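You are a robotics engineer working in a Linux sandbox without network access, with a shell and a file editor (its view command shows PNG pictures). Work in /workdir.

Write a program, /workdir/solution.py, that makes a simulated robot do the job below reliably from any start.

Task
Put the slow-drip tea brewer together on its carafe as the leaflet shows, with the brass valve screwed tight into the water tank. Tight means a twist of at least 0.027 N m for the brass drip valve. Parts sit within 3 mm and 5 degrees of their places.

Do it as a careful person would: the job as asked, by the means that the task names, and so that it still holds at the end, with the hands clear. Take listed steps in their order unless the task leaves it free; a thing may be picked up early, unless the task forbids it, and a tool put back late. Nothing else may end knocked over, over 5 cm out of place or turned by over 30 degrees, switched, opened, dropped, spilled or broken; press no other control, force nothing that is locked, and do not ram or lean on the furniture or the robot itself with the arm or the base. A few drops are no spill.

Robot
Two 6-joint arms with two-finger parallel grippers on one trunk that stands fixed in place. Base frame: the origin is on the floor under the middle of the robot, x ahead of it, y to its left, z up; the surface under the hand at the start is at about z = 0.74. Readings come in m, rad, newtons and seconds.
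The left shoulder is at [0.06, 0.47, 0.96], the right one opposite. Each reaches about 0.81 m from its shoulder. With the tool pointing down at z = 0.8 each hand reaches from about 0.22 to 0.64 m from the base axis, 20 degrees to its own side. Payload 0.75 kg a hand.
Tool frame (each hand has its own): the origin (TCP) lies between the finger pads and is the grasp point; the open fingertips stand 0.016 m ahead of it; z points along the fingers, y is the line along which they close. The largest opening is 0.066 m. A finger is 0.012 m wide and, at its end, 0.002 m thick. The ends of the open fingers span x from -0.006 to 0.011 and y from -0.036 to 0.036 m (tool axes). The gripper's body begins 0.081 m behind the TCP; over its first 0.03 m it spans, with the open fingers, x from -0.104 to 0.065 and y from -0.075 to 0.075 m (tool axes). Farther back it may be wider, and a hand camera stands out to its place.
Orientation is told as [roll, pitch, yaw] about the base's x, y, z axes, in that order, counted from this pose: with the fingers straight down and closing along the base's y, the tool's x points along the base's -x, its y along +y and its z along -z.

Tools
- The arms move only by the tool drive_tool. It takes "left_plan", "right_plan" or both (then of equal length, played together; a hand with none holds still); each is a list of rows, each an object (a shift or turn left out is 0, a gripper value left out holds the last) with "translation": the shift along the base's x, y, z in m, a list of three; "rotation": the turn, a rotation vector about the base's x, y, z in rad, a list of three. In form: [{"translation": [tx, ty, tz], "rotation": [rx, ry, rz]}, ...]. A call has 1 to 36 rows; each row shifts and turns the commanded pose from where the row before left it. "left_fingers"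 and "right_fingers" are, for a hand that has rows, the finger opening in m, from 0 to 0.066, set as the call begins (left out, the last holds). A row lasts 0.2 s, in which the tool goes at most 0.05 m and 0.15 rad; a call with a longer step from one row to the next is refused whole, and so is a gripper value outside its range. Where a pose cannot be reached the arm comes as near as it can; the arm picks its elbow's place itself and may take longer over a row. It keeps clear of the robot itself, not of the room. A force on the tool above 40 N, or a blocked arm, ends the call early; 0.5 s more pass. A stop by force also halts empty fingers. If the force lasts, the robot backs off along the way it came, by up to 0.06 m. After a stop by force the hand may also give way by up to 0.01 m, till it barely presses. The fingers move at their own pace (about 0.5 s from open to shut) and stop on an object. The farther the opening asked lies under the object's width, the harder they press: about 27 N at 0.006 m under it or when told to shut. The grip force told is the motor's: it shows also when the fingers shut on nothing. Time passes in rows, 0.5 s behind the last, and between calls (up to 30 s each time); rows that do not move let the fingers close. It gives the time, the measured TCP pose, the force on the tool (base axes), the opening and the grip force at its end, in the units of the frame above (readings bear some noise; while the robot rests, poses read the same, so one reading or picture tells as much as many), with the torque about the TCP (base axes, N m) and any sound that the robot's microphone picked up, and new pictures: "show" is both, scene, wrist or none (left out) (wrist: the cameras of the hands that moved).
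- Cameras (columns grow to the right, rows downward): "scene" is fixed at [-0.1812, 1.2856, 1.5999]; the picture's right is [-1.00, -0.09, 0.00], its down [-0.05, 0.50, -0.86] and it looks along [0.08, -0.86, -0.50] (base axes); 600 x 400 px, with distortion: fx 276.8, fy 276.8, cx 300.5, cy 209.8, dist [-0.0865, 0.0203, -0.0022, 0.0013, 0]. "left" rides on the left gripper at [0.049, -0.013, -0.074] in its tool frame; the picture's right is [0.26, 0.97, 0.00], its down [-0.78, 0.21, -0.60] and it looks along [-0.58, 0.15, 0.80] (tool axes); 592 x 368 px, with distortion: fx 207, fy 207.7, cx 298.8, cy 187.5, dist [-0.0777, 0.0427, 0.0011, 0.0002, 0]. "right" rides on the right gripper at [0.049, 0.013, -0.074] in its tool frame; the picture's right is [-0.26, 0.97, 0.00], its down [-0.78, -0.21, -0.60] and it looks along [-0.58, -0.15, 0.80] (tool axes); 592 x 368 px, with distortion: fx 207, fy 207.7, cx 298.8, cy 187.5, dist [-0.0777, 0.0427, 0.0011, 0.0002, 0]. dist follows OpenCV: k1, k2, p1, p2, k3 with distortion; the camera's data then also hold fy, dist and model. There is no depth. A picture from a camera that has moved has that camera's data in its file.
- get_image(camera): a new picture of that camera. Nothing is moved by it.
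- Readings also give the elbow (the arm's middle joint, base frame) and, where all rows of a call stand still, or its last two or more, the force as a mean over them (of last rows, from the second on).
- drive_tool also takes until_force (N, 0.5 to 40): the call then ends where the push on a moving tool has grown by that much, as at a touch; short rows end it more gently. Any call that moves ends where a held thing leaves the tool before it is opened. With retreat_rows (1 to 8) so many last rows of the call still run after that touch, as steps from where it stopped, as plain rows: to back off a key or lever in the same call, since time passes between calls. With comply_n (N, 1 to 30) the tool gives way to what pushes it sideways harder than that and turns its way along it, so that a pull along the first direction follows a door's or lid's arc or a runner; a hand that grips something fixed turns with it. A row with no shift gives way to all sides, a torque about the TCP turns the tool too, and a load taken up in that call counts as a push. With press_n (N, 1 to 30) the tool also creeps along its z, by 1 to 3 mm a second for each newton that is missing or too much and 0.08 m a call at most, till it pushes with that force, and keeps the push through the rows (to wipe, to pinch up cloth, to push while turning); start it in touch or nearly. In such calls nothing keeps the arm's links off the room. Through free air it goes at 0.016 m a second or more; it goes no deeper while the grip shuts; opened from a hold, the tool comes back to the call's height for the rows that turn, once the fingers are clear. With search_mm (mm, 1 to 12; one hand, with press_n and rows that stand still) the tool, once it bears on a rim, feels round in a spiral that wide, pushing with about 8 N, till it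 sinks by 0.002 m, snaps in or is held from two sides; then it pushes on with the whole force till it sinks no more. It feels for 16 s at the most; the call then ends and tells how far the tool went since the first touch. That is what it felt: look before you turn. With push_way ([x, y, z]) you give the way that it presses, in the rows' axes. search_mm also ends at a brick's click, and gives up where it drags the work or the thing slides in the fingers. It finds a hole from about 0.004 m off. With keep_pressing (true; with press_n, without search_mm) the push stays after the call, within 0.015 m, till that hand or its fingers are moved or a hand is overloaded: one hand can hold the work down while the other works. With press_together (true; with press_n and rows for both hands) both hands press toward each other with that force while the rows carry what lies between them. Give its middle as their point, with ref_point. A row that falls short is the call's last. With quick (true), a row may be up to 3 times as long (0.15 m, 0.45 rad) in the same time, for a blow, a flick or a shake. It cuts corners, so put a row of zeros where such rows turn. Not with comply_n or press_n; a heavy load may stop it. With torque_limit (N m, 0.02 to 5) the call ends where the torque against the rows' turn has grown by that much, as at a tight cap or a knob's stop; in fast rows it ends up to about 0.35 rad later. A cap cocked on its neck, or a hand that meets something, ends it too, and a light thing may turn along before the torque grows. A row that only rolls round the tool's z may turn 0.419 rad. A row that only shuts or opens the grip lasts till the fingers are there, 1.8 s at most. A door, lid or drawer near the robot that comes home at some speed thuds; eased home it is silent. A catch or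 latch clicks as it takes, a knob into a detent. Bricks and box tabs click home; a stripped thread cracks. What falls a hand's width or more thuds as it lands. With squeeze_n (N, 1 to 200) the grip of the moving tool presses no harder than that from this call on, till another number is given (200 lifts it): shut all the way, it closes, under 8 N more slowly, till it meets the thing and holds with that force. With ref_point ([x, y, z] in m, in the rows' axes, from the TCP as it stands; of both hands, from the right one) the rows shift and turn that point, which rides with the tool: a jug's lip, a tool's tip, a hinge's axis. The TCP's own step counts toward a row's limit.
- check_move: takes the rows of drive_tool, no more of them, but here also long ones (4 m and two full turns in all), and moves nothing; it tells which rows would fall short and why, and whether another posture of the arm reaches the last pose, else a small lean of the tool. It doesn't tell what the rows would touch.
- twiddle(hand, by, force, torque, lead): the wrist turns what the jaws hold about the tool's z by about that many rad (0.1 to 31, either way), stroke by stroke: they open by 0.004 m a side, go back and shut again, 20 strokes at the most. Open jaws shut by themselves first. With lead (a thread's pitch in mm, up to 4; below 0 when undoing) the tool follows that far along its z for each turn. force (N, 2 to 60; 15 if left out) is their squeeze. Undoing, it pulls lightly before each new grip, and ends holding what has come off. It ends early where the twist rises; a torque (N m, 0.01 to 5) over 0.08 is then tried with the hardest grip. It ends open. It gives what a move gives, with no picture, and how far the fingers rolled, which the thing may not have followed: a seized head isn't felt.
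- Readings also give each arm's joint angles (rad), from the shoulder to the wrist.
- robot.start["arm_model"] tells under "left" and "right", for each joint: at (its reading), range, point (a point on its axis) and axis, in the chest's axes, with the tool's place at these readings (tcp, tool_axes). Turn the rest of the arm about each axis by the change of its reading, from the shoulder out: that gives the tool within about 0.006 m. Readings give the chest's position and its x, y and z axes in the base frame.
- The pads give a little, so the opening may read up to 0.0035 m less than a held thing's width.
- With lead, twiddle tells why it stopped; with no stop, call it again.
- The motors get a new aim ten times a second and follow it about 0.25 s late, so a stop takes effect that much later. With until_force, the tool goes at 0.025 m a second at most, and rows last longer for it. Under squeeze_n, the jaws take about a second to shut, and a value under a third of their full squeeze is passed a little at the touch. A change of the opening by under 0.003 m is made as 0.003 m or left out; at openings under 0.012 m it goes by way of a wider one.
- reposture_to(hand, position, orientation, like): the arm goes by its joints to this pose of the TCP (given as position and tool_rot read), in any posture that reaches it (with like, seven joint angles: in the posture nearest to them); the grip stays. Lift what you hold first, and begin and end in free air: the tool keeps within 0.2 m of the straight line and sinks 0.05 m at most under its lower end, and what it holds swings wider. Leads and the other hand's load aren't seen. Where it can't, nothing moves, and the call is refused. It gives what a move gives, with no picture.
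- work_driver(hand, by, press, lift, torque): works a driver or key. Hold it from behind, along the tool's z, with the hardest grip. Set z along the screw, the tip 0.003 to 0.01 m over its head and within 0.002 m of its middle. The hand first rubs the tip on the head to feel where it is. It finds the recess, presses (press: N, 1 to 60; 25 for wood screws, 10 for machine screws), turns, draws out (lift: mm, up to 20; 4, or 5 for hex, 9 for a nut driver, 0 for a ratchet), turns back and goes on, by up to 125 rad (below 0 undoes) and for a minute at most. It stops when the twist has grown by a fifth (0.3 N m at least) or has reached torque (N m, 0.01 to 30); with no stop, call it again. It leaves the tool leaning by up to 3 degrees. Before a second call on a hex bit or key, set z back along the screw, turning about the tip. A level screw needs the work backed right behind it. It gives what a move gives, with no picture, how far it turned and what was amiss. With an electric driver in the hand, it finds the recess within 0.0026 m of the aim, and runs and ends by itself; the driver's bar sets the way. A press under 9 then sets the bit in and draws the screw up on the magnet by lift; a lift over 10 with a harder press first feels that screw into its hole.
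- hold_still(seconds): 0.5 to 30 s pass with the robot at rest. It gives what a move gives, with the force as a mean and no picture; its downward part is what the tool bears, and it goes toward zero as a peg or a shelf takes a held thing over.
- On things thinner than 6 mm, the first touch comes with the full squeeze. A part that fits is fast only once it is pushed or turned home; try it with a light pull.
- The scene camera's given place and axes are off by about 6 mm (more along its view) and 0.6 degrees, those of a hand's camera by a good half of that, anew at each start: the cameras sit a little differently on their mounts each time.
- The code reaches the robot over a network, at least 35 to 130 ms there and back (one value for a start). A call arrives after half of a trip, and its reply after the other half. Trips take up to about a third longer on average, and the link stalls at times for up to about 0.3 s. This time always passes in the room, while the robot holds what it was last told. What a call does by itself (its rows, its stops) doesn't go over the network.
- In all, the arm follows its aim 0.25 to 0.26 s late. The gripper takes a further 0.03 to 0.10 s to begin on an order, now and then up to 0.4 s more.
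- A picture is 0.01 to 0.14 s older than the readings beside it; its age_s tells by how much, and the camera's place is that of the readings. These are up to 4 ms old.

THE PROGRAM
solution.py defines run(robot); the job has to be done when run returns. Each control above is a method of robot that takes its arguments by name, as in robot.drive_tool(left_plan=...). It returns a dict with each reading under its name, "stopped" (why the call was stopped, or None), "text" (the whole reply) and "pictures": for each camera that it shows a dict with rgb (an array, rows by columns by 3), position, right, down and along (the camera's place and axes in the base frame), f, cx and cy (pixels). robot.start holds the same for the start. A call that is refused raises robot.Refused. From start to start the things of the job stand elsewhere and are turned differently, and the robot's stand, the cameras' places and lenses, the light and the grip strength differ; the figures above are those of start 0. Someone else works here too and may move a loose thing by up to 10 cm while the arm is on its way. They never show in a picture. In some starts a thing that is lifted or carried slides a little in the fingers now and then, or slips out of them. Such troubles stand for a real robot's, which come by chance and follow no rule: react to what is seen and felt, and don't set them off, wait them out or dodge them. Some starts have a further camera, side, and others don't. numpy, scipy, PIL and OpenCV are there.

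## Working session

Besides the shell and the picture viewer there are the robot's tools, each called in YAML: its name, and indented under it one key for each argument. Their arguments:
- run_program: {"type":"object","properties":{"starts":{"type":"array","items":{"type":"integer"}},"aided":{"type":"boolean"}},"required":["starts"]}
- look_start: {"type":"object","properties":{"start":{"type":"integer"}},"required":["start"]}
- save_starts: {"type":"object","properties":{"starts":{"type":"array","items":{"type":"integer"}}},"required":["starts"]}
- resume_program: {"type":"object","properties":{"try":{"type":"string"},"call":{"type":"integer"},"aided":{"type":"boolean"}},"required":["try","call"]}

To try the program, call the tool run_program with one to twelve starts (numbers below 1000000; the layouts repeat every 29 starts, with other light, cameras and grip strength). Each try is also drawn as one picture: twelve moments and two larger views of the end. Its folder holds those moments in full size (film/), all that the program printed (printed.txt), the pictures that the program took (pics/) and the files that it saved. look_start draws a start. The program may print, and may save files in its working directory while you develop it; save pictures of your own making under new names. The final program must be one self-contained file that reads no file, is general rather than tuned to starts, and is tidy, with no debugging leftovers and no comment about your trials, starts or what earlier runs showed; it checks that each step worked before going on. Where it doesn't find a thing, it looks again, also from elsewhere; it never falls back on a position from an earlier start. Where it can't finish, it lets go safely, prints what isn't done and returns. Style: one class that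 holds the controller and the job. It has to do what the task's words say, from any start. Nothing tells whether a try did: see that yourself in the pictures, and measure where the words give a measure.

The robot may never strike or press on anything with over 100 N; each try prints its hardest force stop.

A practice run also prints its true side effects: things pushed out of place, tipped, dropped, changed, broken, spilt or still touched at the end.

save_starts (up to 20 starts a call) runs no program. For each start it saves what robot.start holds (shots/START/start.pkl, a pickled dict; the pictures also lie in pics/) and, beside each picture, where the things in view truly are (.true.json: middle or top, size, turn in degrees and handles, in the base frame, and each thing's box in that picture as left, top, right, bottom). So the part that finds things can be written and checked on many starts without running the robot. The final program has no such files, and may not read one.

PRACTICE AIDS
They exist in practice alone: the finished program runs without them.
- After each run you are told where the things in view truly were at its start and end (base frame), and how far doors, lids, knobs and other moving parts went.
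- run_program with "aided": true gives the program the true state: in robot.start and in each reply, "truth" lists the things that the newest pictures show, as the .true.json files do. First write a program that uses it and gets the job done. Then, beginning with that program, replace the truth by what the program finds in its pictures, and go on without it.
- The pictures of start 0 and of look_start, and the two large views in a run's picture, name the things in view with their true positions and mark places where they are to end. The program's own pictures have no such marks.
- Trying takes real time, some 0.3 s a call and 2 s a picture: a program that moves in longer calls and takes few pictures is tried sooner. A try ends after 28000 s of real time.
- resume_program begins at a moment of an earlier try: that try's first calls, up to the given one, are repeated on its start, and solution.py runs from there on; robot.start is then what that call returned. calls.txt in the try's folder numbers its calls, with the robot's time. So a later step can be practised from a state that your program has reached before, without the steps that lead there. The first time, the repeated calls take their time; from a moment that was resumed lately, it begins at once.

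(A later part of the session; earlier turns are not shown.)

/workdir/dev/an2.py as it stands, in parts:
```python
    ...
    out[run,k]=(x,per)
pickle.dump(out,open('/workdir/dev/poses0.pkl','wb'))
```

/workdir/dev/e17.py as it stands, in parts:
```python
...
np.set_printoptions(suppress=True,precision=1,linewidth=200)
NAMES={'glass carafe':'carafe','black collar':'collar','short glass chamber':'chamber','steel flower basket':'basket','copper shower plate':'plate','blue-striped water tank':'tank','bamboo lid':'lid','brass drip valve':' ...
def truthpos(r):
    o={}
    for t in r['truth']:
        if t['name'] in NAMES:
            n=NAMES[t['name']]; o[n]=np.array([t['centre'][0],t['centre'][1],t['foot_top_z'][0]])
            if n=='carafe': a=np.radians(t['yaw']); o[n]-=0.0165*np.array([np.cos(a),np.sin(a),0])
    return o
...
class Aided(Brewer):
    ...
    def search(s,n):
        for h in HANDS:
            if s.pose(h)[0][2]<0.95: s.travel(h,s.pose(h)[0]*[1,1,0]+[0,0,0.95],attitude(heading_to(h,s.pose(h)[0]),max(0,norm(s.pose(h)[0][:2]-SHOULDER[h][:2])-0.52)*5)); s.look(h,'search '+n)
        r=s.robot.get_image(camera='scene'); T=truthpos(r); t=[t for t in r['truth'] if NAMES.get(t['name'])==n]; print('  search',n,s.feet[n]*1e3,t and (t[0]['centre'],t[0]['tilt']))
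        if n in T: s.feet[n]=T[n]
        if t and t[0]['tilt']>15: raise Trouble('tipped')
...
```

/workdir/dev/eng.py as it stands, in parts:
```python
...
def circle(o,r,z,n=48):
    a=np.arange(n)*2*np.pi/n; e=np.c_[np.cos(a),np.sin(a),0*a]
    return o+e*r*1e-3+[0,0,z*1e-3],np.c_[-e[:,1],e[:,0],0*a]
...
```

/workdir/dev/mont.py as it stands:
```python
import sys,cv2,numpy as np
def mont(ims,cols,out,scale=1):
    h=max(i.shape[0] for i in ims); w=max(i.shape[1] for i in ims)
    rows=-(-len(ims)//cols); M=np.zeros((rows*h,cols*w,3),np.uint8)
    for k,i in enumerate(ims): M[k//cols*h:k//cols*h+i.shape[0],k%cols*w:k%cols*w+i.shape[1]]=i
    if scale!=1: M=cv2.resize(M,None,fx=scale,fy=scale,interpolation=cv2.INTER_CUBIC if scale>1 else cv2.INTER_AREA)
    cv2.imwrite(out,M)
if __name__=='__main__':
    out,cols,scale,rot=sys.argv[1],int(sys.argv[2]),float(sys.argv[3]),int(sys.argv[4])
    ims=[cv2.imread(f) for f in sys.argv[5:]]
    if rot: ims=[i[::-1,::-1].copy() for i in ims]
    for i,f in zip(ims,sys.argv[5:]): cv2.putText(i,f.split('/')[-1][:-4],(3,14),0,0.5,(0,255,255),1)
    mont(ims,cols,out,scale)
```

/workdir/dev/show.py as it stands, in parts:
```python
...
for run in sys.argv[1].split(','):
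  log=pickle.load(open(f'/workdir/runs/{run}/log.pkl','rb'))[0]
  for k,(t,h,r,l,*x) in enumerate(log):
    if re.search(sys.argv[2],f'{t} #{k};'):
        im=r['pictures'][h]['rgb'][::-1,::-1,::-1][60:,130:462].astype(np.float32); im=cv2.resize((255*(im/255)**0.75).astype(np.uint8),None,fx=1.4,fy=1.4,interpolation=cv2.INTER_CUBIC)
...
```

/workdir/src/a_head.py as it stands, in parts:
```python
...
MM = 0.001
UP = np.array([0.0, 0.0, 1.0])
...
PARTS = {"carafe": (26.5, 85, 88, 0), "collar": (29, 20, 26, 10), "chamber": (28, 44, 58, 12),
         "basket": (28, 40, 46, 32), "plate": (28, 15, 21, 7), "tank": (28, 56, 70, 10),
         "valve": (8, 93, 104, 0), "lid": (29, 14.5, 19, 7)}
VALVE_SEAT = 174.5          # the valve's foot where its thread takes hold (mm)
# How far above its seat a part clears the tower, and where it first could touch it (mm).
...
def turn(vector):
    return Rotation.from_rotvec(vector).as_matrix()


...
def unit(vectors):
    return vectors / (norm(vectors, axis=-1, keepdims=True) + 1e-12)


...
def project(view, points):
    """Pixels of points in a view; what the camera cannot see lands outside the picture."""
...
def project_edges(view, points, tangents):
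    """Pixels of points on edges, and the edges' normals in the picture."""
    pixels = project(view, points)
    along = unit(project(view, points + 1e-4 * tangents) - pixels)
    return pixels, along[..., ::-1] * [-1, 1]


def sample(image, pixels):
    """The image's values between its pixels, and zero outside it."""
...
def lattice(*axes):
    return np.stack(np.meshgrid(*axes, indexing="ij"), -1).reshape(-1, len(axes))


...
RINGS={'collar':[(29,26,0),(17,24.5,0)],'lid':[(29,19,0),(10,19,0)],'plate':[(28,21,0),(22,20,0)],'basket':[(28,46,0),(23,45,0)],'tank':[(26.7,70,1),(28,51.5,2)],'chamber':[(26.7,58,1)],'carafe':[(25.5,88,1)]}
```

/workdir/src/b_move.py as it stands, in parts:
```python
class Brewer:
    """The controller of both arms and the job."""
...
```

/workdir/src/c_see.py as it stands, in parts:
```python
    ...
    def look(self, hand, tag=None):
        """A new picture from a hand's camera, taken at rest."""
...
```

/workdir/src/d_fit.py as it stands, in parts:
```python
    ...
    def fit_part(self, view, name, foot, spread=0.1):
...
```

View /workdir/pics/m.png

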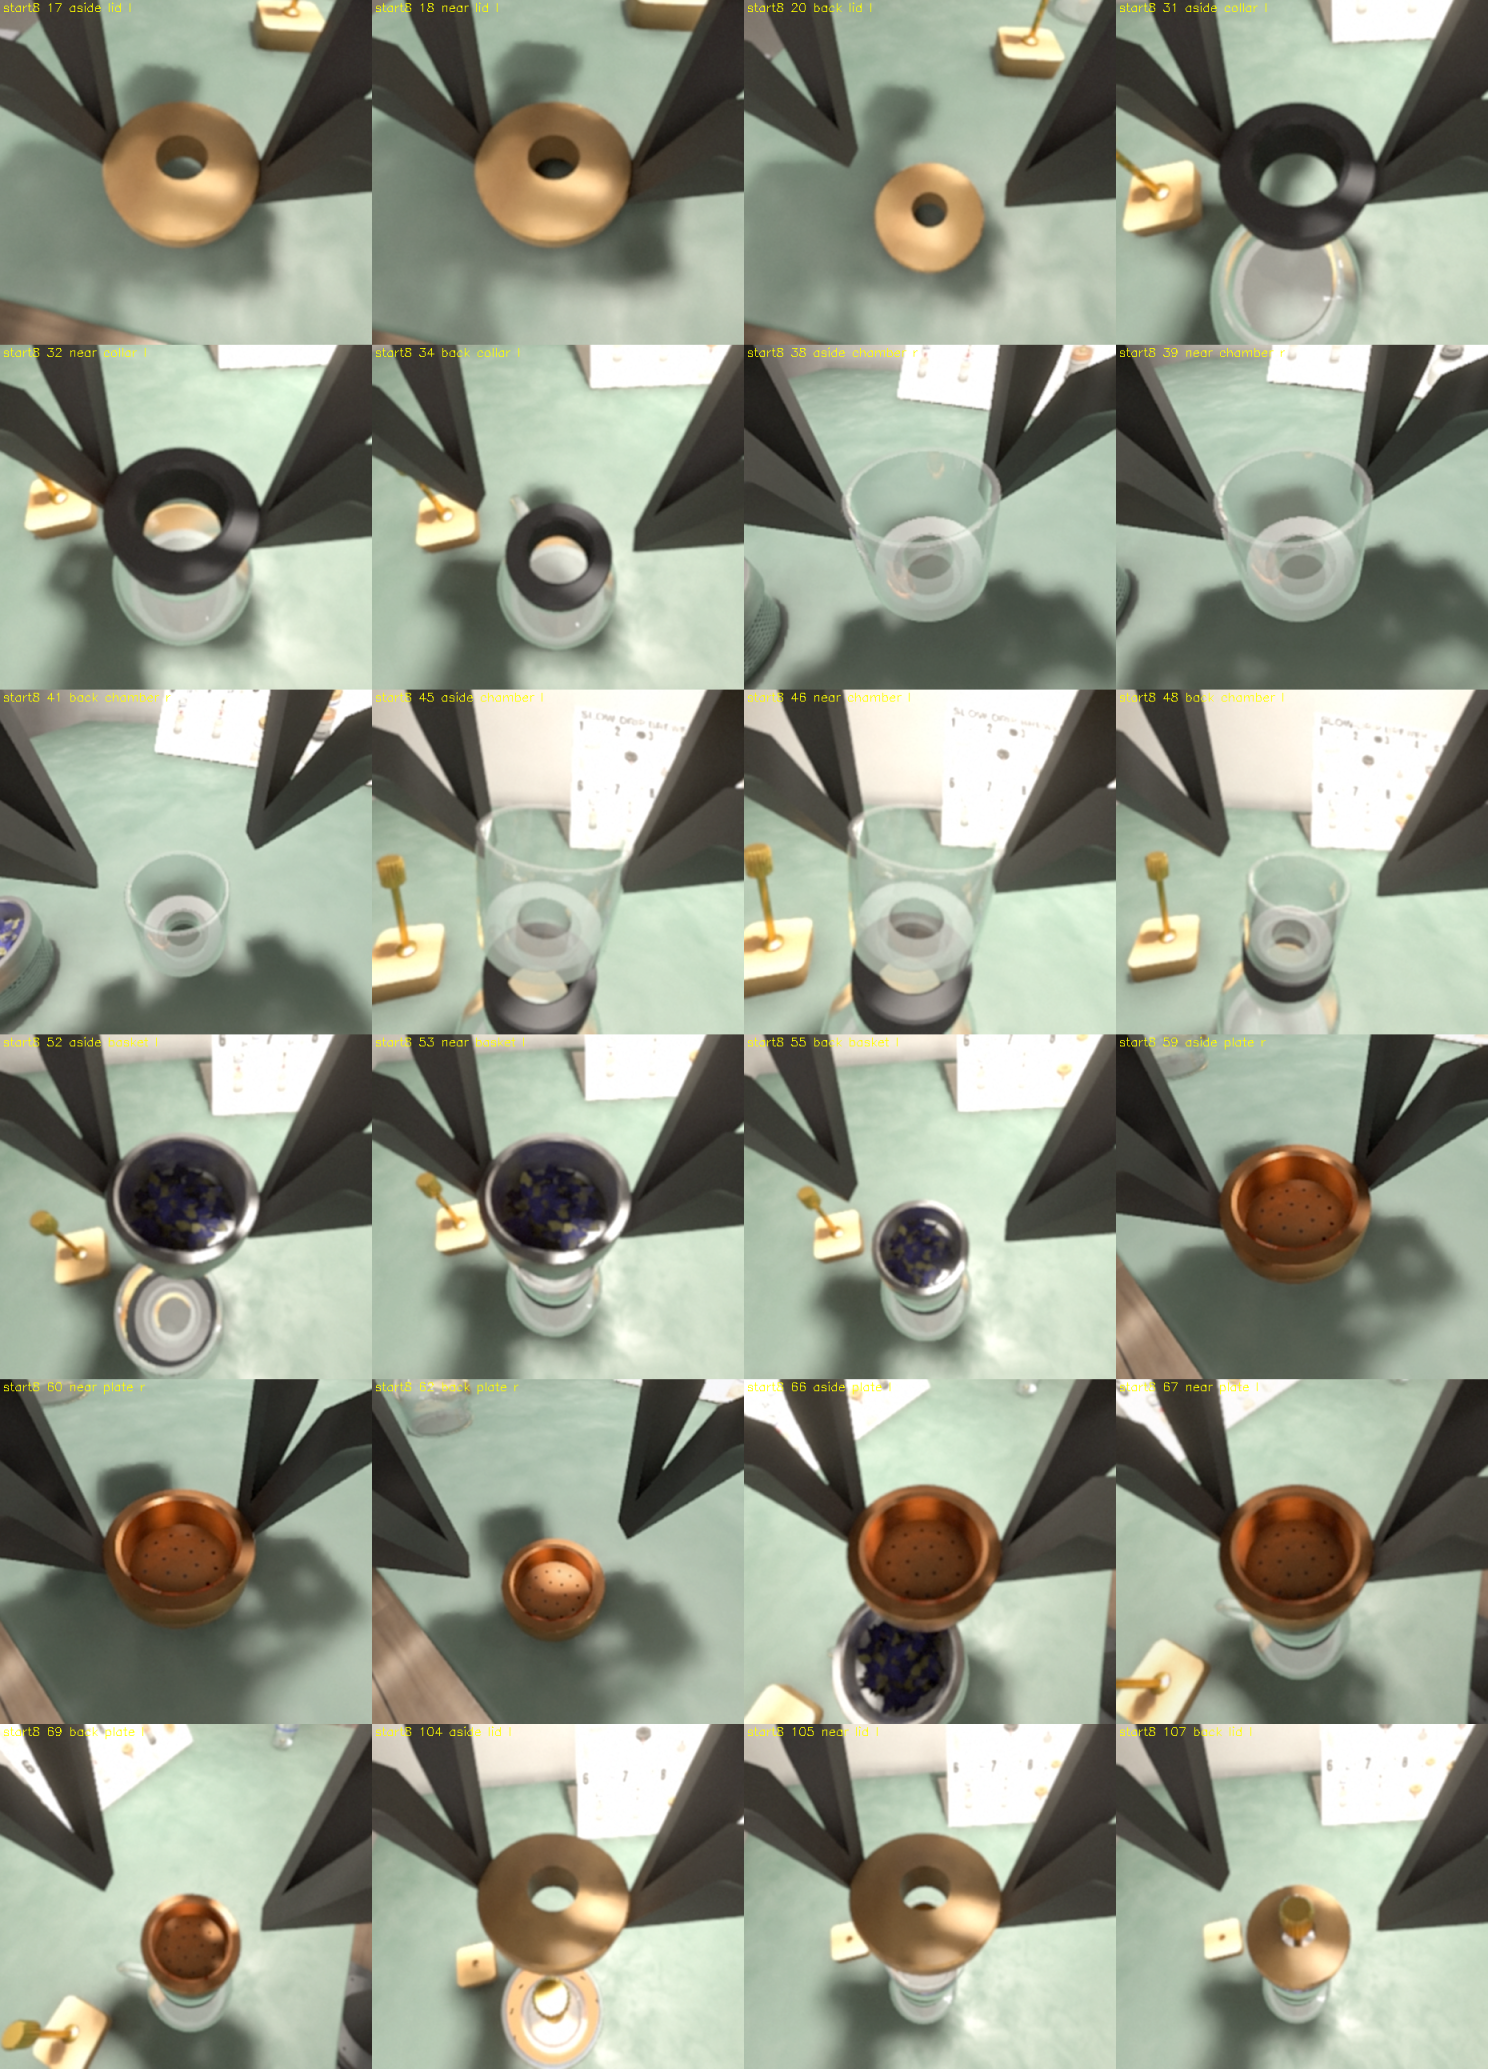

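```bash
cd /workdir/dev && cat > h.py <<'E'
import sys,pickle,glob,os,time,re; sys.path.insert(0,'/workdir/dev')
src=''.join(open(f).read() for f in sorted(glob.glob('/workdir/src/[a-y]_*.py')))
open('/tmp/sol.py','w').write(src)
exec(compile(src,'/tmp/sol.py','exec'))
from mont import mont
np.set_printoptions(suppress=True,precision=1,linewidth=200)
NAMES={'glass carafe':'carafe','black collar':'collar','short glass chamber':'chamber','steel flower basket':'basket','copper shower plate':'plate','blue-striped water tank':'tank','bamboo lid':'lid','brass drip valve':'valve','bamboo valve holder':'holder'}
TALL={'carafe':88,'collar':26,'chamber':58,'basket':46,'plate':21,'tank':70,'valve':104,'lid':19,'holder':22}
def truthpos(r):
    o={}
    for t in r['truth']:
        if t['name'] in NAMES:
            n=NAMES[t['name']]; z=(t['centre'][2]-TALL[n]/2000+t['foot_top_z'][0]+t['foot_top_z'][1]-TALL[n]/1000)/3
            o[n]=np.array([t['centre'][0],t['centre'][1],0.74 if abs(z-0.74)<0.0006 else z])
            if n=='carafe': a=np.radians(t['yaw']); o[n]-=0.0165*np.array([np.cos(a),np.sin(a),0])
    return o
class Replay:
    def __init__(s,start): s.start=start
    def drive_tool(s,**k): return s.l
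    def get_image(s,camera): return s.r
def load(run,tags='',cal=True):
    log,C,start=pickle.load(open(f'/workdir/runs/{run}/log.pkl','rb')); R=Replay(start); b=Brewer(R); V=[]
    if cal and isinstance(C,dict):
        for h,x in C.items(): b.arms[h].offsets,b.arms[h].mount=x[:6],x[6:]; b.arms[h].mount_seen=x[6:]
    for k,(t,c,r,l,*x) in enumerate(log):
        if not re.search(tags,f'{t} #{k};'): continue
        R.l,R.r=l,r; v=b.look(c); v.tag,v.k,v.run=t,k,run; v.truth=truthpos(r) if 'truth' in r else {}; v.meta=x[0] if x else {}
        v.raw={NAMES.get(t['name'],t['name']):t for t in r.get('truth',[])}; V.append(v)
    return b,V
def dots(im,px,col=(0,0,255),s=1,rad=0):
    for p in px.reshape(-1,2): cv2.circle(im,(int(round((p[0]+.5)*s-.5)),int(round((p[1]+.5)*s-.5))),rad,col,-1)
def crop(v,centre,half,size,marks=(),text='',gamma=0.75):
    c=np.round(project(v,centre)).astype(int); r=int(half*v.focal[0]/((centre-v.position)@v.axes[:,2]))+2; s=size/(2*r)
    im=cv2.copyMakeBorder(v.rgb,400,400,400,400,0)[c[1]-r+400:c[1]+r+400,c[0]-r+400:c[0]+r+400,::-1].astype(np.float32)
    im=cv2.resize((255*(im/255)**gamma).astype(np.uint8),(size,size),interpolation=cv2.INTER_CUBIC)
    for px,col in marks: dots(im,px-(c-r),col,s,1)
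    im=im[::-1,::-1].copy(); cv2.putText(im,text,(3,13),0,0.45,(0,255,255),1); return im
RUNS11=['011_start%d'%i for i in(1,2,5,6,7,8,10,13,15,16,19,24)]
RUNS34=['033_start5']+['034_start%d'%i for i in(3,8,14,16,24,30,35,40,46,50,55,57)]
E
cat > p3.py <<'E'
from h import *
ims=[]
for run,k,n in [(14,21,'carafe'),(24,35,'carafe'),(14,29,'collar'),(14,36,'chamber'),(40,36,'chamber'),(55,36,'basket'),(57,45,'plate'),(40,64,'tank'),(46,85,'lid'),(46,64,'valve'),(46,72,'valve'),(46,71,'valve')]:
    b,V=load(f'034_start{run}',f'#{k};'); v=V[0]
    ims.append(crop(v,v.truth[n]+UP*TALL[n]/2000,max(TALL[n]*0.7,42)*MM,450,text=f'{run} {k} {v.tag}'))
mont(ims,4,'/workdir/pics/m.png')
E
python p3.py
```

```text
(no output)
```

View /workdir/pics/m.png

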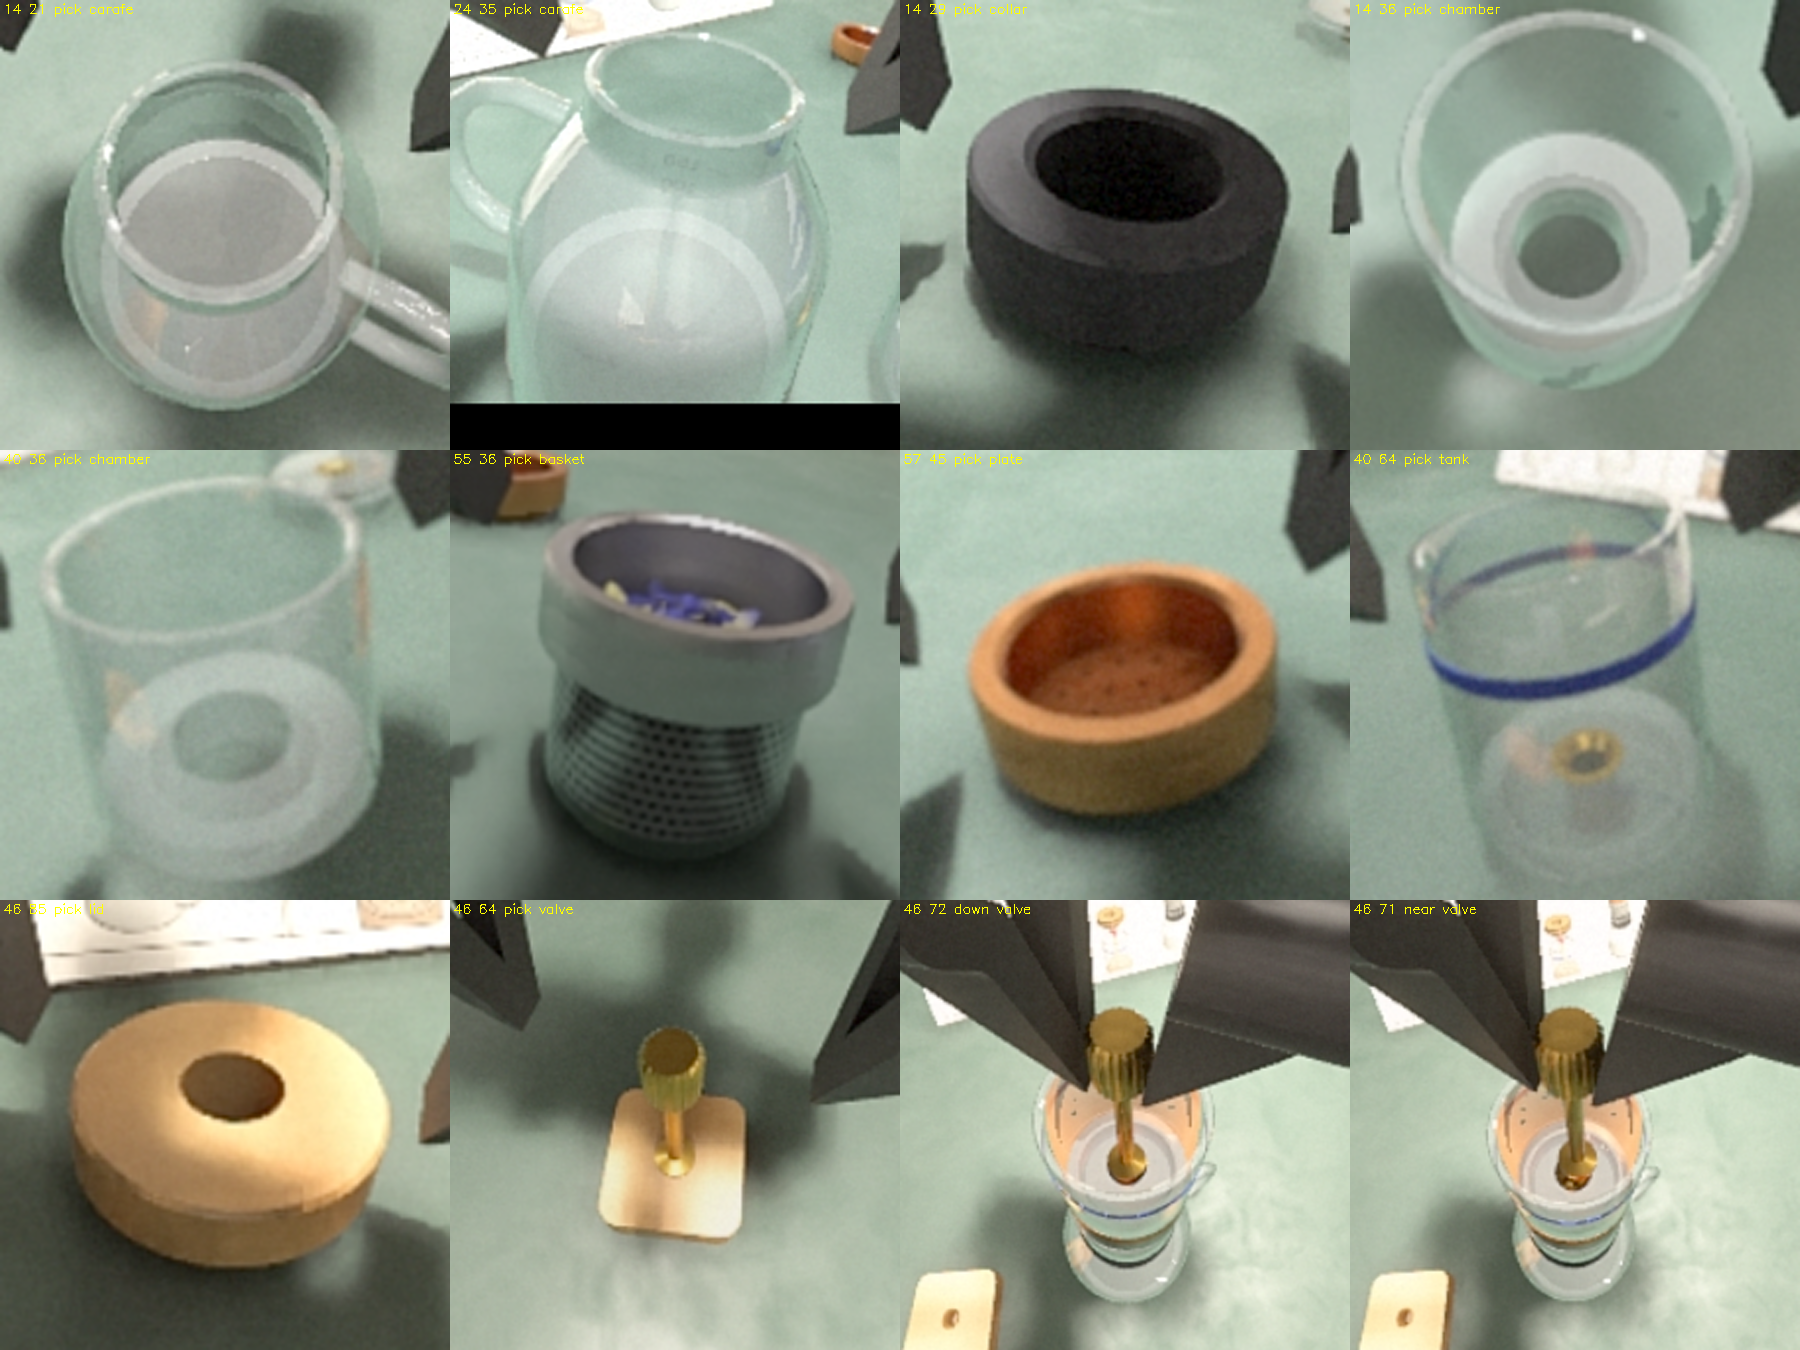

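```bash
cd /workdir/dev && cat > p4.py <<'E'
# cache close views with rough poses
from h import *
D=[]
for run in RUNS34:
    b,V=load(run,'^(pick|shut|back|aside|near|knob)')
    for v in V:
        n=v.tag.split()[-1]
        if n not in RINGS or n not in v.truth or v.raw[n]['tilt']>0 or v.tag[:4] in('near','asid'): continue
        if abs(v.truth[n][2]-0.74)>0.003 : continue
        r=b.fit_part(v,n,v.truth[n],0.06)
        v.blurred={}
        if r and r.score>0.3 and norm(r.foot-v.truth[n])<0.008: D.append((n,v,r.foot,r.score))
pickle.dump(D,open('/tmp/D.pkl','wb'))
for n in RINGS:
    d=np.array([f-v.truth[n] for m,v,f,s in D if m==n])*1e3; print(n,len(d),d.mean(0),d.std(0))
E
time python p4.py
cat > p5.py <<'E'
from h import *
D=pickle.load(open('/tmp/D.pkl','rb')); ims=[]
def feats(v):
    im=cv2.GaussianBlur(v.rgb.astype(np.float32),(0,0),0.7)
    gx,gy=[cv2.Sobel(im,-1,d,1-d,ksize=1)*0.5 for d in(1,0)]
    xx,yy,xy=(gx*gx).sum(2),(gy*gy).sum(2),(gx*gy).sum(2); m=np.sqrt(xx+yy)+1e-6; loc=cv2.GaussianBlur(m,(0,0),3)+3
    S=np.dstack([xx-yy,2*xy])/(m*loc)[...,None]
    L=np.log(im+15); p=(L[...,0]+L[...,2])/2-L[...,1]*0.8
    P=np.dstack([cv2.Sobel(p,-1,d,1-d,ksize=1)*0.5 for d in(1,0)]); P/=(cv2.GaussianBlur(norm(P,axis=2),(0,0),3)+0.01)[...,None]
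    return S,P
for n in sys.argv[1:]:
    rs=np.arange(2,50 if n=='carafe' else 34,0.25); zs=np.arange(-4,TALL[n]+5,0.25); G=lattice(zs,rs); acc=np.zeros((2,2,len(G))); cnt=np.zeros((2,len(G)))
    for m,v,f,s in D:
        if m!=n: continue
        S,P=feats(v); a0=np.arctan2(*(v.position-f)[1::-1])
        for side,az in enumerate((np.arange(-80,81,20),np.arange(100,261,20))):
            a=a0+np.radians(az); out=np.c_[np.cos(a),np.sin(a),0*a]
            pts=f+(G[:,None,1:]*out+G[:,None,:1]*UP)*MM; px,N=project_edges(v,pts,np.cross(UP,out))
            w=sample(v.free,px); s_=sample(S,px); e=s_[...,0]*(N[...,0]**2-N[...,1]**2)+s_[...,1]*2*N[...,0]*N[...,1]
            acc[side,0]+=(e*w).sum(1); acc[side,1]+=((sample(P,px)*N).sum(-1)*w).sum(1); cnt[side]+=w.sum(1)
    A=(acc/cnt[:,None]).reshape(2,2,len(zs),len(rs)); pickle.dump((zs,rs,A),open(f'/tmp/A_{n}.pkl','wb'))
    from scipy.ndimage import maximum_filter
    for side in(0,1):
        for k,X in(('edge',A[side,0]),('pale+',A[side,1]),('pale-',-A[side,1])):
            pk=np.argwhere((X==maximum_filter(X,9))&(X>0.3)); print(n,'FB'[side],k,[(float(rs[j]),float(zs[i]),round(float(X[i,j]),2)) for i,j in sorted(pk,key=lambda p:-X[tuple(p)])[:7]])
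E
time python p5.py collar plate lid basket chamber tank carafe
```

```text
collar 50 [-1.   0.  -0.7] [2.  1.1 2.2]
lid 40 [ 0.6 -0.4  0.1] [2.5 2.1 1.7]
plate 59 [ 0.8  0.2 -1.3] [2.1 1.8 1.6]
basket 45 [-0.4 -0.3 -0.6] [1.9 1.3 1.8]
tank 51 [ 1.1 -0.1 -0.2] [1.5 1.8 1.7]
chamber 46 [ 1.  -0.2 -1. ] [1.6 1.4 1.3]
carafe 59 [-0.8 -0.1  1.8] [1.9 1.6 1.1]
collar F edge [(17.25, 24.5, 1.04), (29.0, 26.0, 0.81), (29.0, 11.75, 0.72)]
collar F pale+ [(17.0, 24.5, 1.04), (14.5, 2.5, 0.31)]
collar F pale- [(28.0, 24.25, 0.64), (26.75, 8.0, 0.32)]
collar B edge [(29.0, 25.25, 1.56), (17.5, 24.25, 1.11), (19.5, 26.5, 0.72), (17.5, 0.75, 0.47)]
collar B pale+ [(17.25, 24.5, 1.1), (19.5, 26.5, 0.56), (28.75, 25.5, 0.51), (19.5, 12.0, 0.31), (23.0, 5.75, 0.31), (19.5, 1.75, 0.3)]
collar B pale- [(27.75, 24.25, 0.35)]
plate F edge [(28.0, 21.5, 1.21), (22.0, 19.75, 1.14), (28.5, 7.5, 0.72), (14.0, 6.25, 0.32), (22.25, -1.0, 0.31)]
plate F pale+ [(21.75, 19.25, 0.51)]
plate F pale- [(28.0, 21.5, 0.95)]
plate B edge [(28.0, 21.75, 1.38), (22.0, 19.75, 1.03), (23.5, 21.5, 0.93), (22.0, 4.0, 0.91), (20.25, 24.0, 0.89)]
plate B pale+ [(21.75, 19.5, 0.93)]
plate B pale- [(28.75, 21.75, 0.98), (21.5, 4.75, 0.49)]
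lid F edge [(9.5, 19.0, 1.89), (29.0, 18.25, 1.32), (29.5, 10.5, 1.04), (29.25, 8.5, 1.04)]
lid F pale+ [(9.5, 19.5, 1.67)]
lid F pale- [(29.25, 18.75, 1.0), (29.75, 10.5, 0.68), (29.5, 9.0, 0.68), (26.25, 1.25, 0.33)]
lid B edge [(9.75, 19.25, 1.84), (28.25, 19.5, 1.52), (9.0, 4.0, 0.64)]
lid B pale+ [(9.5, 19.5, 1.66), (9.25, 3.5, 0.54)]
lid B pale- [(29.0, 19.5, 0.71)]
basket F edge [(23.5, 45.0, 1.19), (27.75, 46.25, 1.06), (28.0, 32.0, 0.73), (28.5, 40.75, 0.63), (28.5, 39.25, 0.62), (24.75, 29.25, 0.56), (24.75, 32.0, 0.53)]
basket F pale+ [(23.5, 45.25, 0.71)]
basket F pale- [(27.75, 46.0, 0.86), (2.0, 31.0, 0.65), (26.5, 30.75, 0.39), (9.5, 34.75, 0.36), (9.25, 29.25, 0.31)]
basket B edge [(23.75, 45.0, 1.54), (28.0, 46.0, 1.06), (32.0, 31.0, 0.58), (22.5, 28.5, 0.49), (21.0, 32.5, 0.4)]
basket B pale+ [(23.75, 45.0, 0.92), (26.75, 31.0, 0.33), (27.25, 28.5, 0.32)]
basket B pale- [(28.0, 46.25, 0.86), (2.25, 32.25, 0.5), (17.75, 31.25, 0.37)]
chamber F edge [(28.5, 13.0, 1.28), (11.75, 15.0, 1.15), (27.75, 58.25, 1.03), (25.25, 57.5, 0.83), (16.75, 11.0, 0.78), (29.0, 23.75, 0.7), (28.75, 30.25, 0.64)]
chamber F pale+ [(11.75, 15.25, 0.97), (25.5, 57.75, 0.77), (16.75, 11.0, 0.37)]
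chamber F pale- [(28.0, 58.25, 0.87), (28.5, 12.75, 0.79), (25.25, 16.0, 0.57), (25.0, -2.25, 0.34)]
chamber B edge [(25.5, 15.75, 1.59), (25.5, 57.25, 1.39), (12.0, 16.0, 1.25), (17.5, 10.75, 1.1), (27.75, 59.0, 0.95), (11.5, 1.25, 0.72), (15.5, -0.5, 0.31)]
chamber B pale+ [(25.25, 57.5, 1.15), (12.0, 15.75, 1.14), (17.25, 10.75, 0.62), (11.5, 1.0, 0.51), (15.25, -0.25, 0.37)]
chamber B pale- [(25.75, 15.75, 1.26), (28.0, 58.75, 0.9)]
tank F edge [(29.0, 50.25, 1.23), (28.25, 53.5, 1.16), (28.5, 10.25, 1.13), (27.75, 70.0, 0.94), (25.25, 69.5, 0.88), (8.75, 13.5, 0.87), (6.25, 13.25, 0.86)]
tank F pale+ [(25.25, 69.75, 0.83), (8.0, 12.25, 0.71), (27.5, 54.0, 0.43)]
tank F pale- [(27.75, 69.75, 0.84), (29.5, 52.0, 0.68), (28.5, 10.0, 0.62), (25.25, 5.5, 0.49), (25.25, 12.75, 0.47), (24.5, 19.25, 0.34), (29.0, 20.0, 0.34)]
tank B edge [(25.75, 12.5, 1.31), (25.25, 69.25, 1.13), (29.0, 53.5, 1.03), (8.75, 13.0, 0.99), (28.5, 49.75, 0.97), (27.5, 70.75, 0.84), (21.5, 8.25, 0.82)]
tank B pale+ [(8.0, 13.5, 0.95), (25.25, 69.0, 0.94), (4.0, 11.0, 0.45), (2.0, 19.0, 0.43), (21.25, 8.5, 0.41), (2.5, 30.0, 0.36)]
tank B pale- [(25.75, 12.75, 1.06), (27.75, 70.75, 0.73)]
carafe F edge [(27.0, 88.0, 1.1), (24.0, 87.75, 1.08), (41.75, -1.25, 0.9), (43.25, 47.0, 0.87), (43.25, 10.5, 0.74), (39.75, 12.0, 0.73), (27.5, 76.75, 0.72)]
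carafe F pale+ [(24.0, 88.0, 0.88), (27.75, 77.75, 0.41)]
carafe F pale- [(27.0, 87.75, 1.01), (40.0, 10.0, 0.62), (41.75, -1.5, 0.6), (41.0, 42.25, 0.47), (40.75, 40.25, 0.47), (39.25, 30.5, 0.47)]
carafe B edge [(41.0, 6.0, 1.3), (24.25, 87.5, 1.27), (27.0, 88.25, 0.74), (36.0, 0.5, 0.72), (44.25, 46.25, 0.59), (24.25, 75.25, 0.59), (42.25, 52.5, 0.51)]
carafe B pale+ [(24.25, 87.25, 1.04), (35.75, 1.0, 0.4), (33.75, 67.75, 0.34), (27.0, 74.0, 0.33)]
carafe B pale- [(41.0, 6.5, 1.01), (27.25, 88.25, 0.71)]
real	0m8.890s
user	0m7.084s
sys	0m1.939s

real	0m43.039s
user	0m42.572s
sys	0m2.562s
```

```bash
cd /workdir && cp -r src src_033 && python - <<'E'
s=open('src/a_head.py').read()
i=s.index("\nRINGS={")
s=s[:i].rstrip()+"\n\n\n"
s=s.replace('''VALVE_SEAT = 174.5''','''# How the parts look (mm). Walls are (radius, bottom, top); circles are (radius, height,
# the half that shows, weight as an edge, weight as a step to paler outside).
NEAR, WHOLE, FAR = 1, 0, -1
GLASS = ("carafe", "chamber", "tank")
WALLS = {"carafe": ((27, 77, 88), (43.5, 8, 45)), "collar": ((29, 12, 25.2),), "chamber": ((28, 13, 58),),
         "basket": ((28, 32, 46), (23.5, 2, 32)), "plate": ((28, 7, 21),), "tank": ((28, 11, 70),),
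         "valve": ((8, 84, 104), (2.75, 15, 84), (7.5, 11, 13)), "lid": ((29, 7, 18.5),)}
CIRCLES = {
    "carafe": ((27, 88, WHOLE, 0.5, -0.6), (24, 87.5, WHOLE, 0.5, 0.7), (41, 6, FAR, 0.5, -0.6)),
    "collar": ((29, 25.2, WHOLE, 1, 0), (17.3, 24.3, WHOLE, 0.7, 0.4), (29, 12, NEAR, 0.7, 0)),
    "chamber": ((28, 58, WHOLE, 0.5, -0.6), (25.4, 57.4, WHOLE, 0.5, 0.7), (25.5, 15.5, FAR, 0.5, -0.7),
                (12, 15.5, WHOLE, 0.5, 0.7), (28.2, 12.5, NEAR, 0.5, -0.4)),
    "basket": ((28, 46, WHOLE, 0.6, -0.5), (23.6, 45, WHOLE, 0.8, 0.4), (28, 32, NEAR, 0.7, 0)),
    "plate": ((28, 21, WHOLE, 0.8, -0.5), (22, 19.3, WHOLE, 0.7, 0.4), (28, 7, NEAR, 0.7, 0)),
    "tank": ((28, 70, WHOLE, 0.5, -0.5), (25.3, 69.4, WHOLE, 0.5, 0.6), (28.4, 50, WHOLE, 1, 0),
             (28.4, 53.6, WHOLE, 1, 0), (25.6, 12.5, FAR, 0.5, -0.6), (8.6, 13.3, WHOLE, 1, 0),
             (28.2, 10, NEAR, 0.5, -0.3)),
    "valve": ((8, 104, WHOLE, 1, 0), (8, 84, NEAR, 1, 0), (7.5, 12, WHOLE, 1, 0)),
    "lid": ((29, 18.5, WHOLE, 1, -0.3), (9.5, 19, WHOLE, 0.8, 0.7), (29, 7.5, NEAR, 0.7, 0))}
VALVE_SEAT = 174.5''')
open('src/a_head.py','w').write(s)
E
cat > src/d_fit.py <<'E'

    @staticmethod
    def features(view, blur):
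        """Per pixel, by direction: how marked an edge is, and how the picture gets less green."""
        if blur not in view.features:
            def slopes(image):
                return [cv2.Sobel(image, -1, dx, 1 - dx, ksize=1) * (blur / 1.4) for dx in (1, 0)]

            def against_surround(size, floor):
                return view.free / (cv2.GaussianBlur(size, (0, 0), 2 + 1.5 * blur) + floor)

            smooth = cv2.GaussianBlur(view.rgb.astype(np.float32), (0, 0), blur)
            dx, dy = slopes(smooth)
            size = np.sqrt((dx * dx + dy * dy).sum(2)) + 1e-6
            edge = np.array([(dx * dx - dy * dy).sum(2), 2 * (dx * dy).sum(2)]) / size * against_surround(size, 3)
            pale = np.array(slopes(np.log(smooth + 15) @ np.float32([0.5, -0.8, 0.5])))
            view.features[blur] = np.dstack([*edge, *(pale * against_surround(np.hypot(*pale), 0.01))])
        return view.features[blur]

    @staticmethod
    def hidden(points, eye, body):
        """Whether a part stands between each point and the eye."""
        rays, start = eye - points, points - body.foot
        rise, height = rays @ body.axis, start @ body.axis
        rays, start = rays - rise[:, None] * body.axis, start - height[:, None] * body.axis
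        nearest = -(rays * start).sum(1) / ((rays * rays).sum(1) + 1e-12)
        behind = np.zeros(len(points), bool)
        for radius, bottom, top in np.array(WALLS[body.name]) * MM + [-0.0004, 0.0004, -0.0004]:
            ends = np.sort((np.array([[bottom], [top]]) - height) / (rise + 1e-12), axis=0)
            along = np.clip(nearest, np.maximum(ends[0], 0), ends[1])
            behind |= (ends[1] > 0) & (ends[0] < 1) & (norm(start + along[:, None] * rays, axis=1) < radius)
        return behind

    def outline(self, view, body, screens=(), spacing=3.0):
        """The visible edge points of a part, their normals in the picture and their weights."""
        eye = view.position - body.foot
        front = eye - (eye @ body.axis) * body.axis
        apart, front = norm(front), unit(front)
        side = np.cross(body.axis, front)
        points, outward, tangents, weights = [], [], [], []
        for radius, height, half, *weight in CIRCLES[body.name]:
            count = 4 * int(np.pi * radius / spacing / 2 + 2)
            angle = (np.arange(count)[:, None] + 0.5) * 2 * np.pi / count
            angle = angle[half * (np.cos(angle[:, 0]) - radius * MM / apart) >= 0]
            out = np.cos(angle) * front + np.sin(angle) * side
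            points.append((radius * out + height * body.axis) * MM)
            outward.append(out), tangents.append(np.cross(body.axis, out)), weights.append([weight] * len(out))
        for radius, bottom, top in WALLS[body.name]:
            cosine = radius * MM / apart
            heights = np.arange(bottom + 1, top, spacing * max(1, norm(eye) / apart))[:, None]
            for sign in (1, -1) if cosine < 0.95 else ():
                out = np.tile(cosine * front + sign * np.sqrt(1 - cosine ** 2) * side, (len(heights), 1))
                points.append((radius * out + heights * body.axis) * MM)
                outward.append(out), tangents.append(0 * out + body.axis), weights.append([(0.8, 0)] * len(out))
        points, outward, tangents = body.foot + np.vstack(points), np.vstack(outward), np.vstack(tangents)
        weights = np.array([w for group in weights for w in group])
        shown = np.ones(len(points), bool)
        for screen in screens:
            if screen.name not in GLASS:
                shown &= ~self.hidden(points + 0.003 * unit(screen.foot - points), view.position, screen)
        if body.name not in GLASS:
            inside = norm(np.cross(points - body.foot, body.axis), axis=1) < 0.026 * (body.name != "valve")
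            shown &= inside | ~self.hidden(points, view.position, body)
        pixels, normals = project_edges(view, points, tangents)
        normals *= np.sign(((project(view, points + 1e-4 * outward) - pixels) * normals).sum(1))[:, None]
        x, y = normals.T
        weights = np.c_[x * x - y * y, 2 * x * y, x, y] * weights[:, [0, 0, 1, 1]]
        return points[shown], normals[shown], weights[shown]

    def fit(self, view, body, ways, spans, doubts, screens=(), tries=3):
        """The pose near a guess in which a part's outline matches the picture best.

        The part may shift along the first three of ways and turn about the others, as far as
        spans in the search and by about doubts in truth."""
        spans, doubts, tall = np.array(spans), np.array(doubts), PARTS[body.name][1] * MM

        def moved(x, points):
            pivot = body.foot + tall * body.axis
            spin = turn(x[..., 3:] @ ways[3:])
            return (pivot + x[..., :3] @ ways[:3])[..., None, :] + (points - pivot) @ np.swapaxes(spin, -1, -2)

        def placed(x):
            foot, top = moved(x, np.array([body.foot, body.foot + body.axis]))
            return SimpleNamespace(name=body.name, foot=foot, axis=top - foot)

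        def flow(x, points, normals):
            at = placed(x)
            arms = points - at.foot - tall * at.axis
            steps = [points + 1e-5 * way for way in ways[:3]] + [points + 1e-5 * np.cross(way, arms) for way in ways[3:]]
            return ((project(view, np.array(steps)) - project(view, points)) * normals).sum(-1).T / 1e-5

        points, normals, weights = self.outline(view, body, spacing=6)
        pace = np.sqrt((flow(0 * spans, points, normals) ** 2).mean(0))
        counts = np.round(spans * pace / 1.7).astype(int)
        trials = lattice(*[np.arange(-n, n + 1) * span / max(n, 1) for n, span in zip(counts, spans)])
        points, normals, weights = self.outline(view, body, screens, spacing=6)
        if len(points) < 10:
            return None
        scores = np.einsum("npk,pk->n", sample(self.features(view, 1.4), project(view, moved(trials, points))), weights)
        best = None
        for _ in range(tries):
            x = trials[scores.argmax()]
            scores[norm((trials - x) * pace, axis=1) < 3.5] = -np.inf
            offsets = np.arange(-4, 4.1, 0.25)
            for width in (2, 1.3, 0.9, 0.6):
                points, normals, weights = self.outline(view, placed(x), screens)
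                pixels, slope = project(view, points), flow(x, points, normals)
                near = sample(self.features(view, 0.7), pixels[:, None] + offsets[:, None] * normals[:, None])
                profile, step = np.einsum("pok,pk->po", near, weights), 0 * x
                for _ in range(5):
                    pull = np.maximum(profile, 0) ** 2 * np.exp(-0.5 * ((offsets - (slope @ step)[:, None]) / width) ** 2)
                    pull /= 2 * np.maximum(pull.sum(1, keepdims=True), 3 * width)
                    firmness = slope.T @ (pull.sum(1, keepdims=True) * slope) + np.diag(doubts ** -2.0)
                    step = np.linalg.solve(firmness, slope.T @ (pull @ offsets) - x / doubts ** 2)
                x = x + step
            found = placed(x)
            points, normals, weights = self.outline(view, found, screens)
            pixels, sizes = project(view, points), norm(weights[:, :2], axis=1) + norm(weights[:, 2:], axis=1)
            match, free = (sample(self.features(view, 0.7), pixels) * weights).sum(), sample(view.free, pixels) @ sizes
            found.score, found.seen, found.spread = match / (free + 10), free, np.linalg.inv(firmness)
            if best is None or found.score > best.score:
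                best = found
        return best

    def calibrate(self, sightings, places, fixed=False):
E
sed -n '/"""Solves for the arms/,$p' src_033/d_fit.py >> src/d_fit.py; sed -i 's/blurred={}/features={}/' src/c_see.py
cat > dev/p6.py <<'E'
from h import *
from multiprocessing import Pool
W=np.vstack([np.eye(3),np.eye(3)[:2]])
def body(n,f): return SimpleNamespace(name=n,foot=f,axis=UP)
def go(run):
    b,V=load(run,'^(pick|back)'); out=[]; rng=np.random.default_rng(0)
    for v in V:
        n=v.tag.split()[-1]
        if n not in v.truth or v.raw[n]['tilt']>1: continue
        t=time.process_time(); f=v.truth[n]
        r=b.fit(v,body(n,f+np.r_[rng.uniform(-0.015,0.015,2),0]),W,[0.025,0.025,0.004,0,0],[0.03,0.03,0.004,0.02,0.02]); v.features={}
        out.append((n,v,r,time.process_time()-t))
    return out
if __name__=='__main__':
    cv2.setNumThreads(1)
    with Pool(2) as p: D=sum(p.map(go,RUNS34),[])
    pickle.dump(D,open('/tmp/D.pkl','wb'))
    for n in PARTS:
      for tower in(0,1):
        S=[(v,r,t) for m,v,r,t in D if m==n and (v.truth[n][2]>0.78)==tower]
        if not S: continue
        d=np.array([r.foot+r.axis*TALL[n]*MM-UP*TALL[n]*MM-v.truth[n] for v,r,t in S])*1e3; sc=np.array([r.score for v,r,t in S]); tl=np.degrees([np.arccos(r.axis[2]) for v,r,t in S])
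        print(n,tower,len(d),np.median(d,0),d.std(0),'score',(np.percentile(sc,[0,10,50])*100),'tilt',np.percentile(tl,[50,100]),'%.2fs'%np.mean([t for v,r,t in S]),[(v.run[9:],v.k) for (v,r,t),e in zip(S,d) if norm(e)>7])
E
cd dev; export OMP_NUM_THREADS=1 OPENBLAS_NUM_THREADS=1; time python p6.py
```

```text
carafe 0 46 [-1.3 -0.   1.7] [1.5 1.5 1. ] score [ 53.8  75.8 100.2] tilt [0.4 0.9] 0.08s []
collar 0 36 [-0.5 -0.  -0.6] [1.9 0.9 1.8] score [ 80.3  88.4 101.5] tilt [0.3 1.7] 0.08s []
collar 1 12 [-1.3 -0.6  0. ] [1.6 0.8 0.9] score [117.2 127.9 139.9] tilt [0.7 1.1] 0.07s []
chamber 0 33 [ 0.7 -0.4 -1.1] [1.4 1.3 1.2] score [ 88.1  94.5 103. ] tilt [0.3 0.7] 0.12s []
chamber 1 12 [ 0.8 -1.1 -0.7] [1.7 1.6 1.1] score [71.4 81.8 88.5] tilt [0.4 0.8] 0.09s []
basket 0 33 [-0.7 -0.1 -0.2] [1.5 0.9 1.7] score [ 79.7  96.  105.7] tilt [0.6 1.2] 0.08s []
basket 1 12 [-0.4 -0.9 -0.7] [1.6 0.8 1.2] score [ 89.6  96.2 100.8] tilt [0.3 0.6] 0.08s []
plate 0 44 [ 0.3 -0.1 -0.2] [1.8 1.3 1.2] score [ 80.3  88.5 109.4] tilt [0.5 1.4] 0.08s []
plate 1 11 [-0.  -0.4 -0.4] [1.1 1.1 1.2] score [76.3 79.8 89.2] tilt [0.7 1.4] 0.08s []
tank 0 36 [ 0.9  0.1 -0.1] [1.2 1.5 1.6] score [71.2 81.7 99.6] tilt [0.3 0.8] 0.15s []
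tank 1 9 [-0.1  0.  -0.5] [1.6 1.1 0.8] score [69.4 69.5 76.7] tilt [0.3 0.8] 0.12s []
valve 0 20 [-0.9  0.1 -2.8] [8.4 6.9 1.1] score [38.7 43.4 69.4] tilt [0.7 2.6] 0.06s [('8', 84), ('8', 85), ('50', 66)]
valve 1 9 [-1.  -1.3 -2.2] [2.1 1.3 0.8] score [87.4 90.9 96.2] tilt [0.4 0.8] 0.06s []
lid 0 29 [ 1.2 -0.4 -0. ] [2.3 2.1 1.3] score [105.3 121.3 141.4] tilt [0.3 0.6] 0.07s []
lid 1 8 [-1.1 -0.8  0. ] [2.  1.2 0.9] score [68.6 72.7 84.8] tilt [0.5 0.6] 0.07s []
real	0m18.759s
user	0m30.665s
sys	0m4.280s
```

```bash
cd /workdir/dev && cat > p7.py <<'E'
from h import *
D=pickle.load(open('/tmp/D.pkl','rb')); b=Brewer.__new__(Brewer)
EXTRA={'valve':[(7,104,0,1,0),(8,102.5,0,1,0),(2.75,16,1,1,0),(7.5,13,-1,1,0),(7.5,11,1,1,0)],'carafe':[(42,0,1,1,-.5),(43.5,46,1,1,0),(27.5,77,1,1,0)],'plate':[(22,4,-1,1,0)],'chamber':[(17,11,0,1,.5)],'collar':[(19.5,26,-1,1,.5)]}
g=np.arange(-2,2.01,0.1); G=lattice(g,g)
for n in sys.argv[1:] or PARTS:
    C=list(CIRCLES[n])+EXTRA.get(n,[]); acc=np.zeros((len(C),2,len(G))); cnt=np.zeros((len(C),1,len(G))); wl=np.zeros((len(WALLS[n]),2,len(g))); wc=np.zeros(len(WALLS[n]))
    for m,v,r,t in D:
        if m!=n or norm(r.foot-v.truth[n])>0.007: continue
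        F=b.features(v,0.7); eye=v.position-r.foot; fr=eye-(eye@r.axis)*r.axis; ap=norm(fr); fr=unit(fr); sd=np.cross(r.axis,fr)
        for i,(R,Z,half,*_) in enumerate(C):
            a=(np.arange(24)[:,None]+.5)*np.pi/12; a=a[half*(np.cos(a[:,0])-R*MM/ap)>=0]; out=np.cos(a)*fr+np.sin(a)*sd
            px,N=project_edges(v,r.foot+((R+G[:,None,:1])*out+(Z+G[:,None,1:])*r.axis)*MM,np.cross(r.axis,out)); 
            N*=np.sign(((project(v,r.foot+((R+1)*out+Z*r.axis)*MM)-px[len(G)//2])*N[len(G)//2]).sum(1))[:,None]
            s=sample(F,px); x,y=N[...,0],N[...,1]
            acc[i,0]+=(s[...,0]*(x*x-y*y)+s[...,1]*2*x*y).sum(1); acc[i,1]+=(s[...,2]*x+s[...,3]*y).sum(1); cnt[i,0]+=sample(v.free,px).sum(1)
        for i,(R,z0,z1) in enumerate(WALLS[n]):
            c=R*MM/ap
            for sg in(1,-1):
                out=c*fr+sg*np.sqrt(1-c*c)*sd; px,N=project_edges(v,r.foot+((R+g[:,None,None])*out+np.linspace(z0+1,z1-1,8)[:,None]*r.axis)*MM,r.axis); N*=np.sign(((px[-1]-px[0])*N[0]).sum(-1))[:,None]
                s=sample(F,px); x,y=N[...,0],N[...,1]; wl[i,0]+=(s[...,0]*(x*x-y*y)+s[...,1]*2*x*y).sum(1); wl[i,1]+=(s[...,2]*x+s[...,3]*y).sum(1); wc[i]+=sample(v.free,px[20]).sum()
        v.features={}
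    A=acc/cnt
    for i,c in enumerate(C):
        k=(A[i,0]*c[3]+A[i,1]*c[4]-0.01*(G**2).sum(1)).argmax(); print(n,c,'-> (%.1f, %.1f) e %.2f p %.2f'%(c[0]+G[k,0],c[1]+G[k,1],A[i,0,k],A[i,1,k]))
    for i,w in enumerate(WALLS[n]): k=wl[i,0].argmax(); print('   wall',w,'-> %.1f e %.2f p %.2f'%(w[0]+g[k],wl[i,0,k]/wc[i],wl[i,1,k]/wc[i]))
E
python p7.py
cat > p8.py <<'E'
from h import *
D=pickle.load(open('/tmp/D.pkl','rb')); b=Brewer.__new__(Brewer); ims=[]
S=[(v,r) for m,v,r,t in D if m=='valve']; S.sort(key=lambda s:s[1].score)
for v,r in S[:5]+S[12::4]:
    ims.append(crop(v,v.truth['valve']+UP*0.07,0.045,360,[(project(v,b.outline(v,r)[0]),(0,0,255))],f'{v.run[9:]} {v.k} {r.score:.2f}'))
mont(ims,5,'/workdir/pics/m.png')
E
python p8.py
```

```text
Traceback (most recent call last):
  File "/workdir/dev/p7.py", line 14, in <module>
    s=sample(F,px); x,y=N[...,0],N[...,1]
  File "/tmp/sol.py", line 171, in sample
    values = cv2.remap(image, flat, None, cv2.INTER_LINEAR)
cv2.error: OpenCV(4.12.0) /io/opencv/modules/imgproc/src/imgwarp.cpp:1703: error: (-215:Assertion failed) !_map1.empty() in function 'remap'
```

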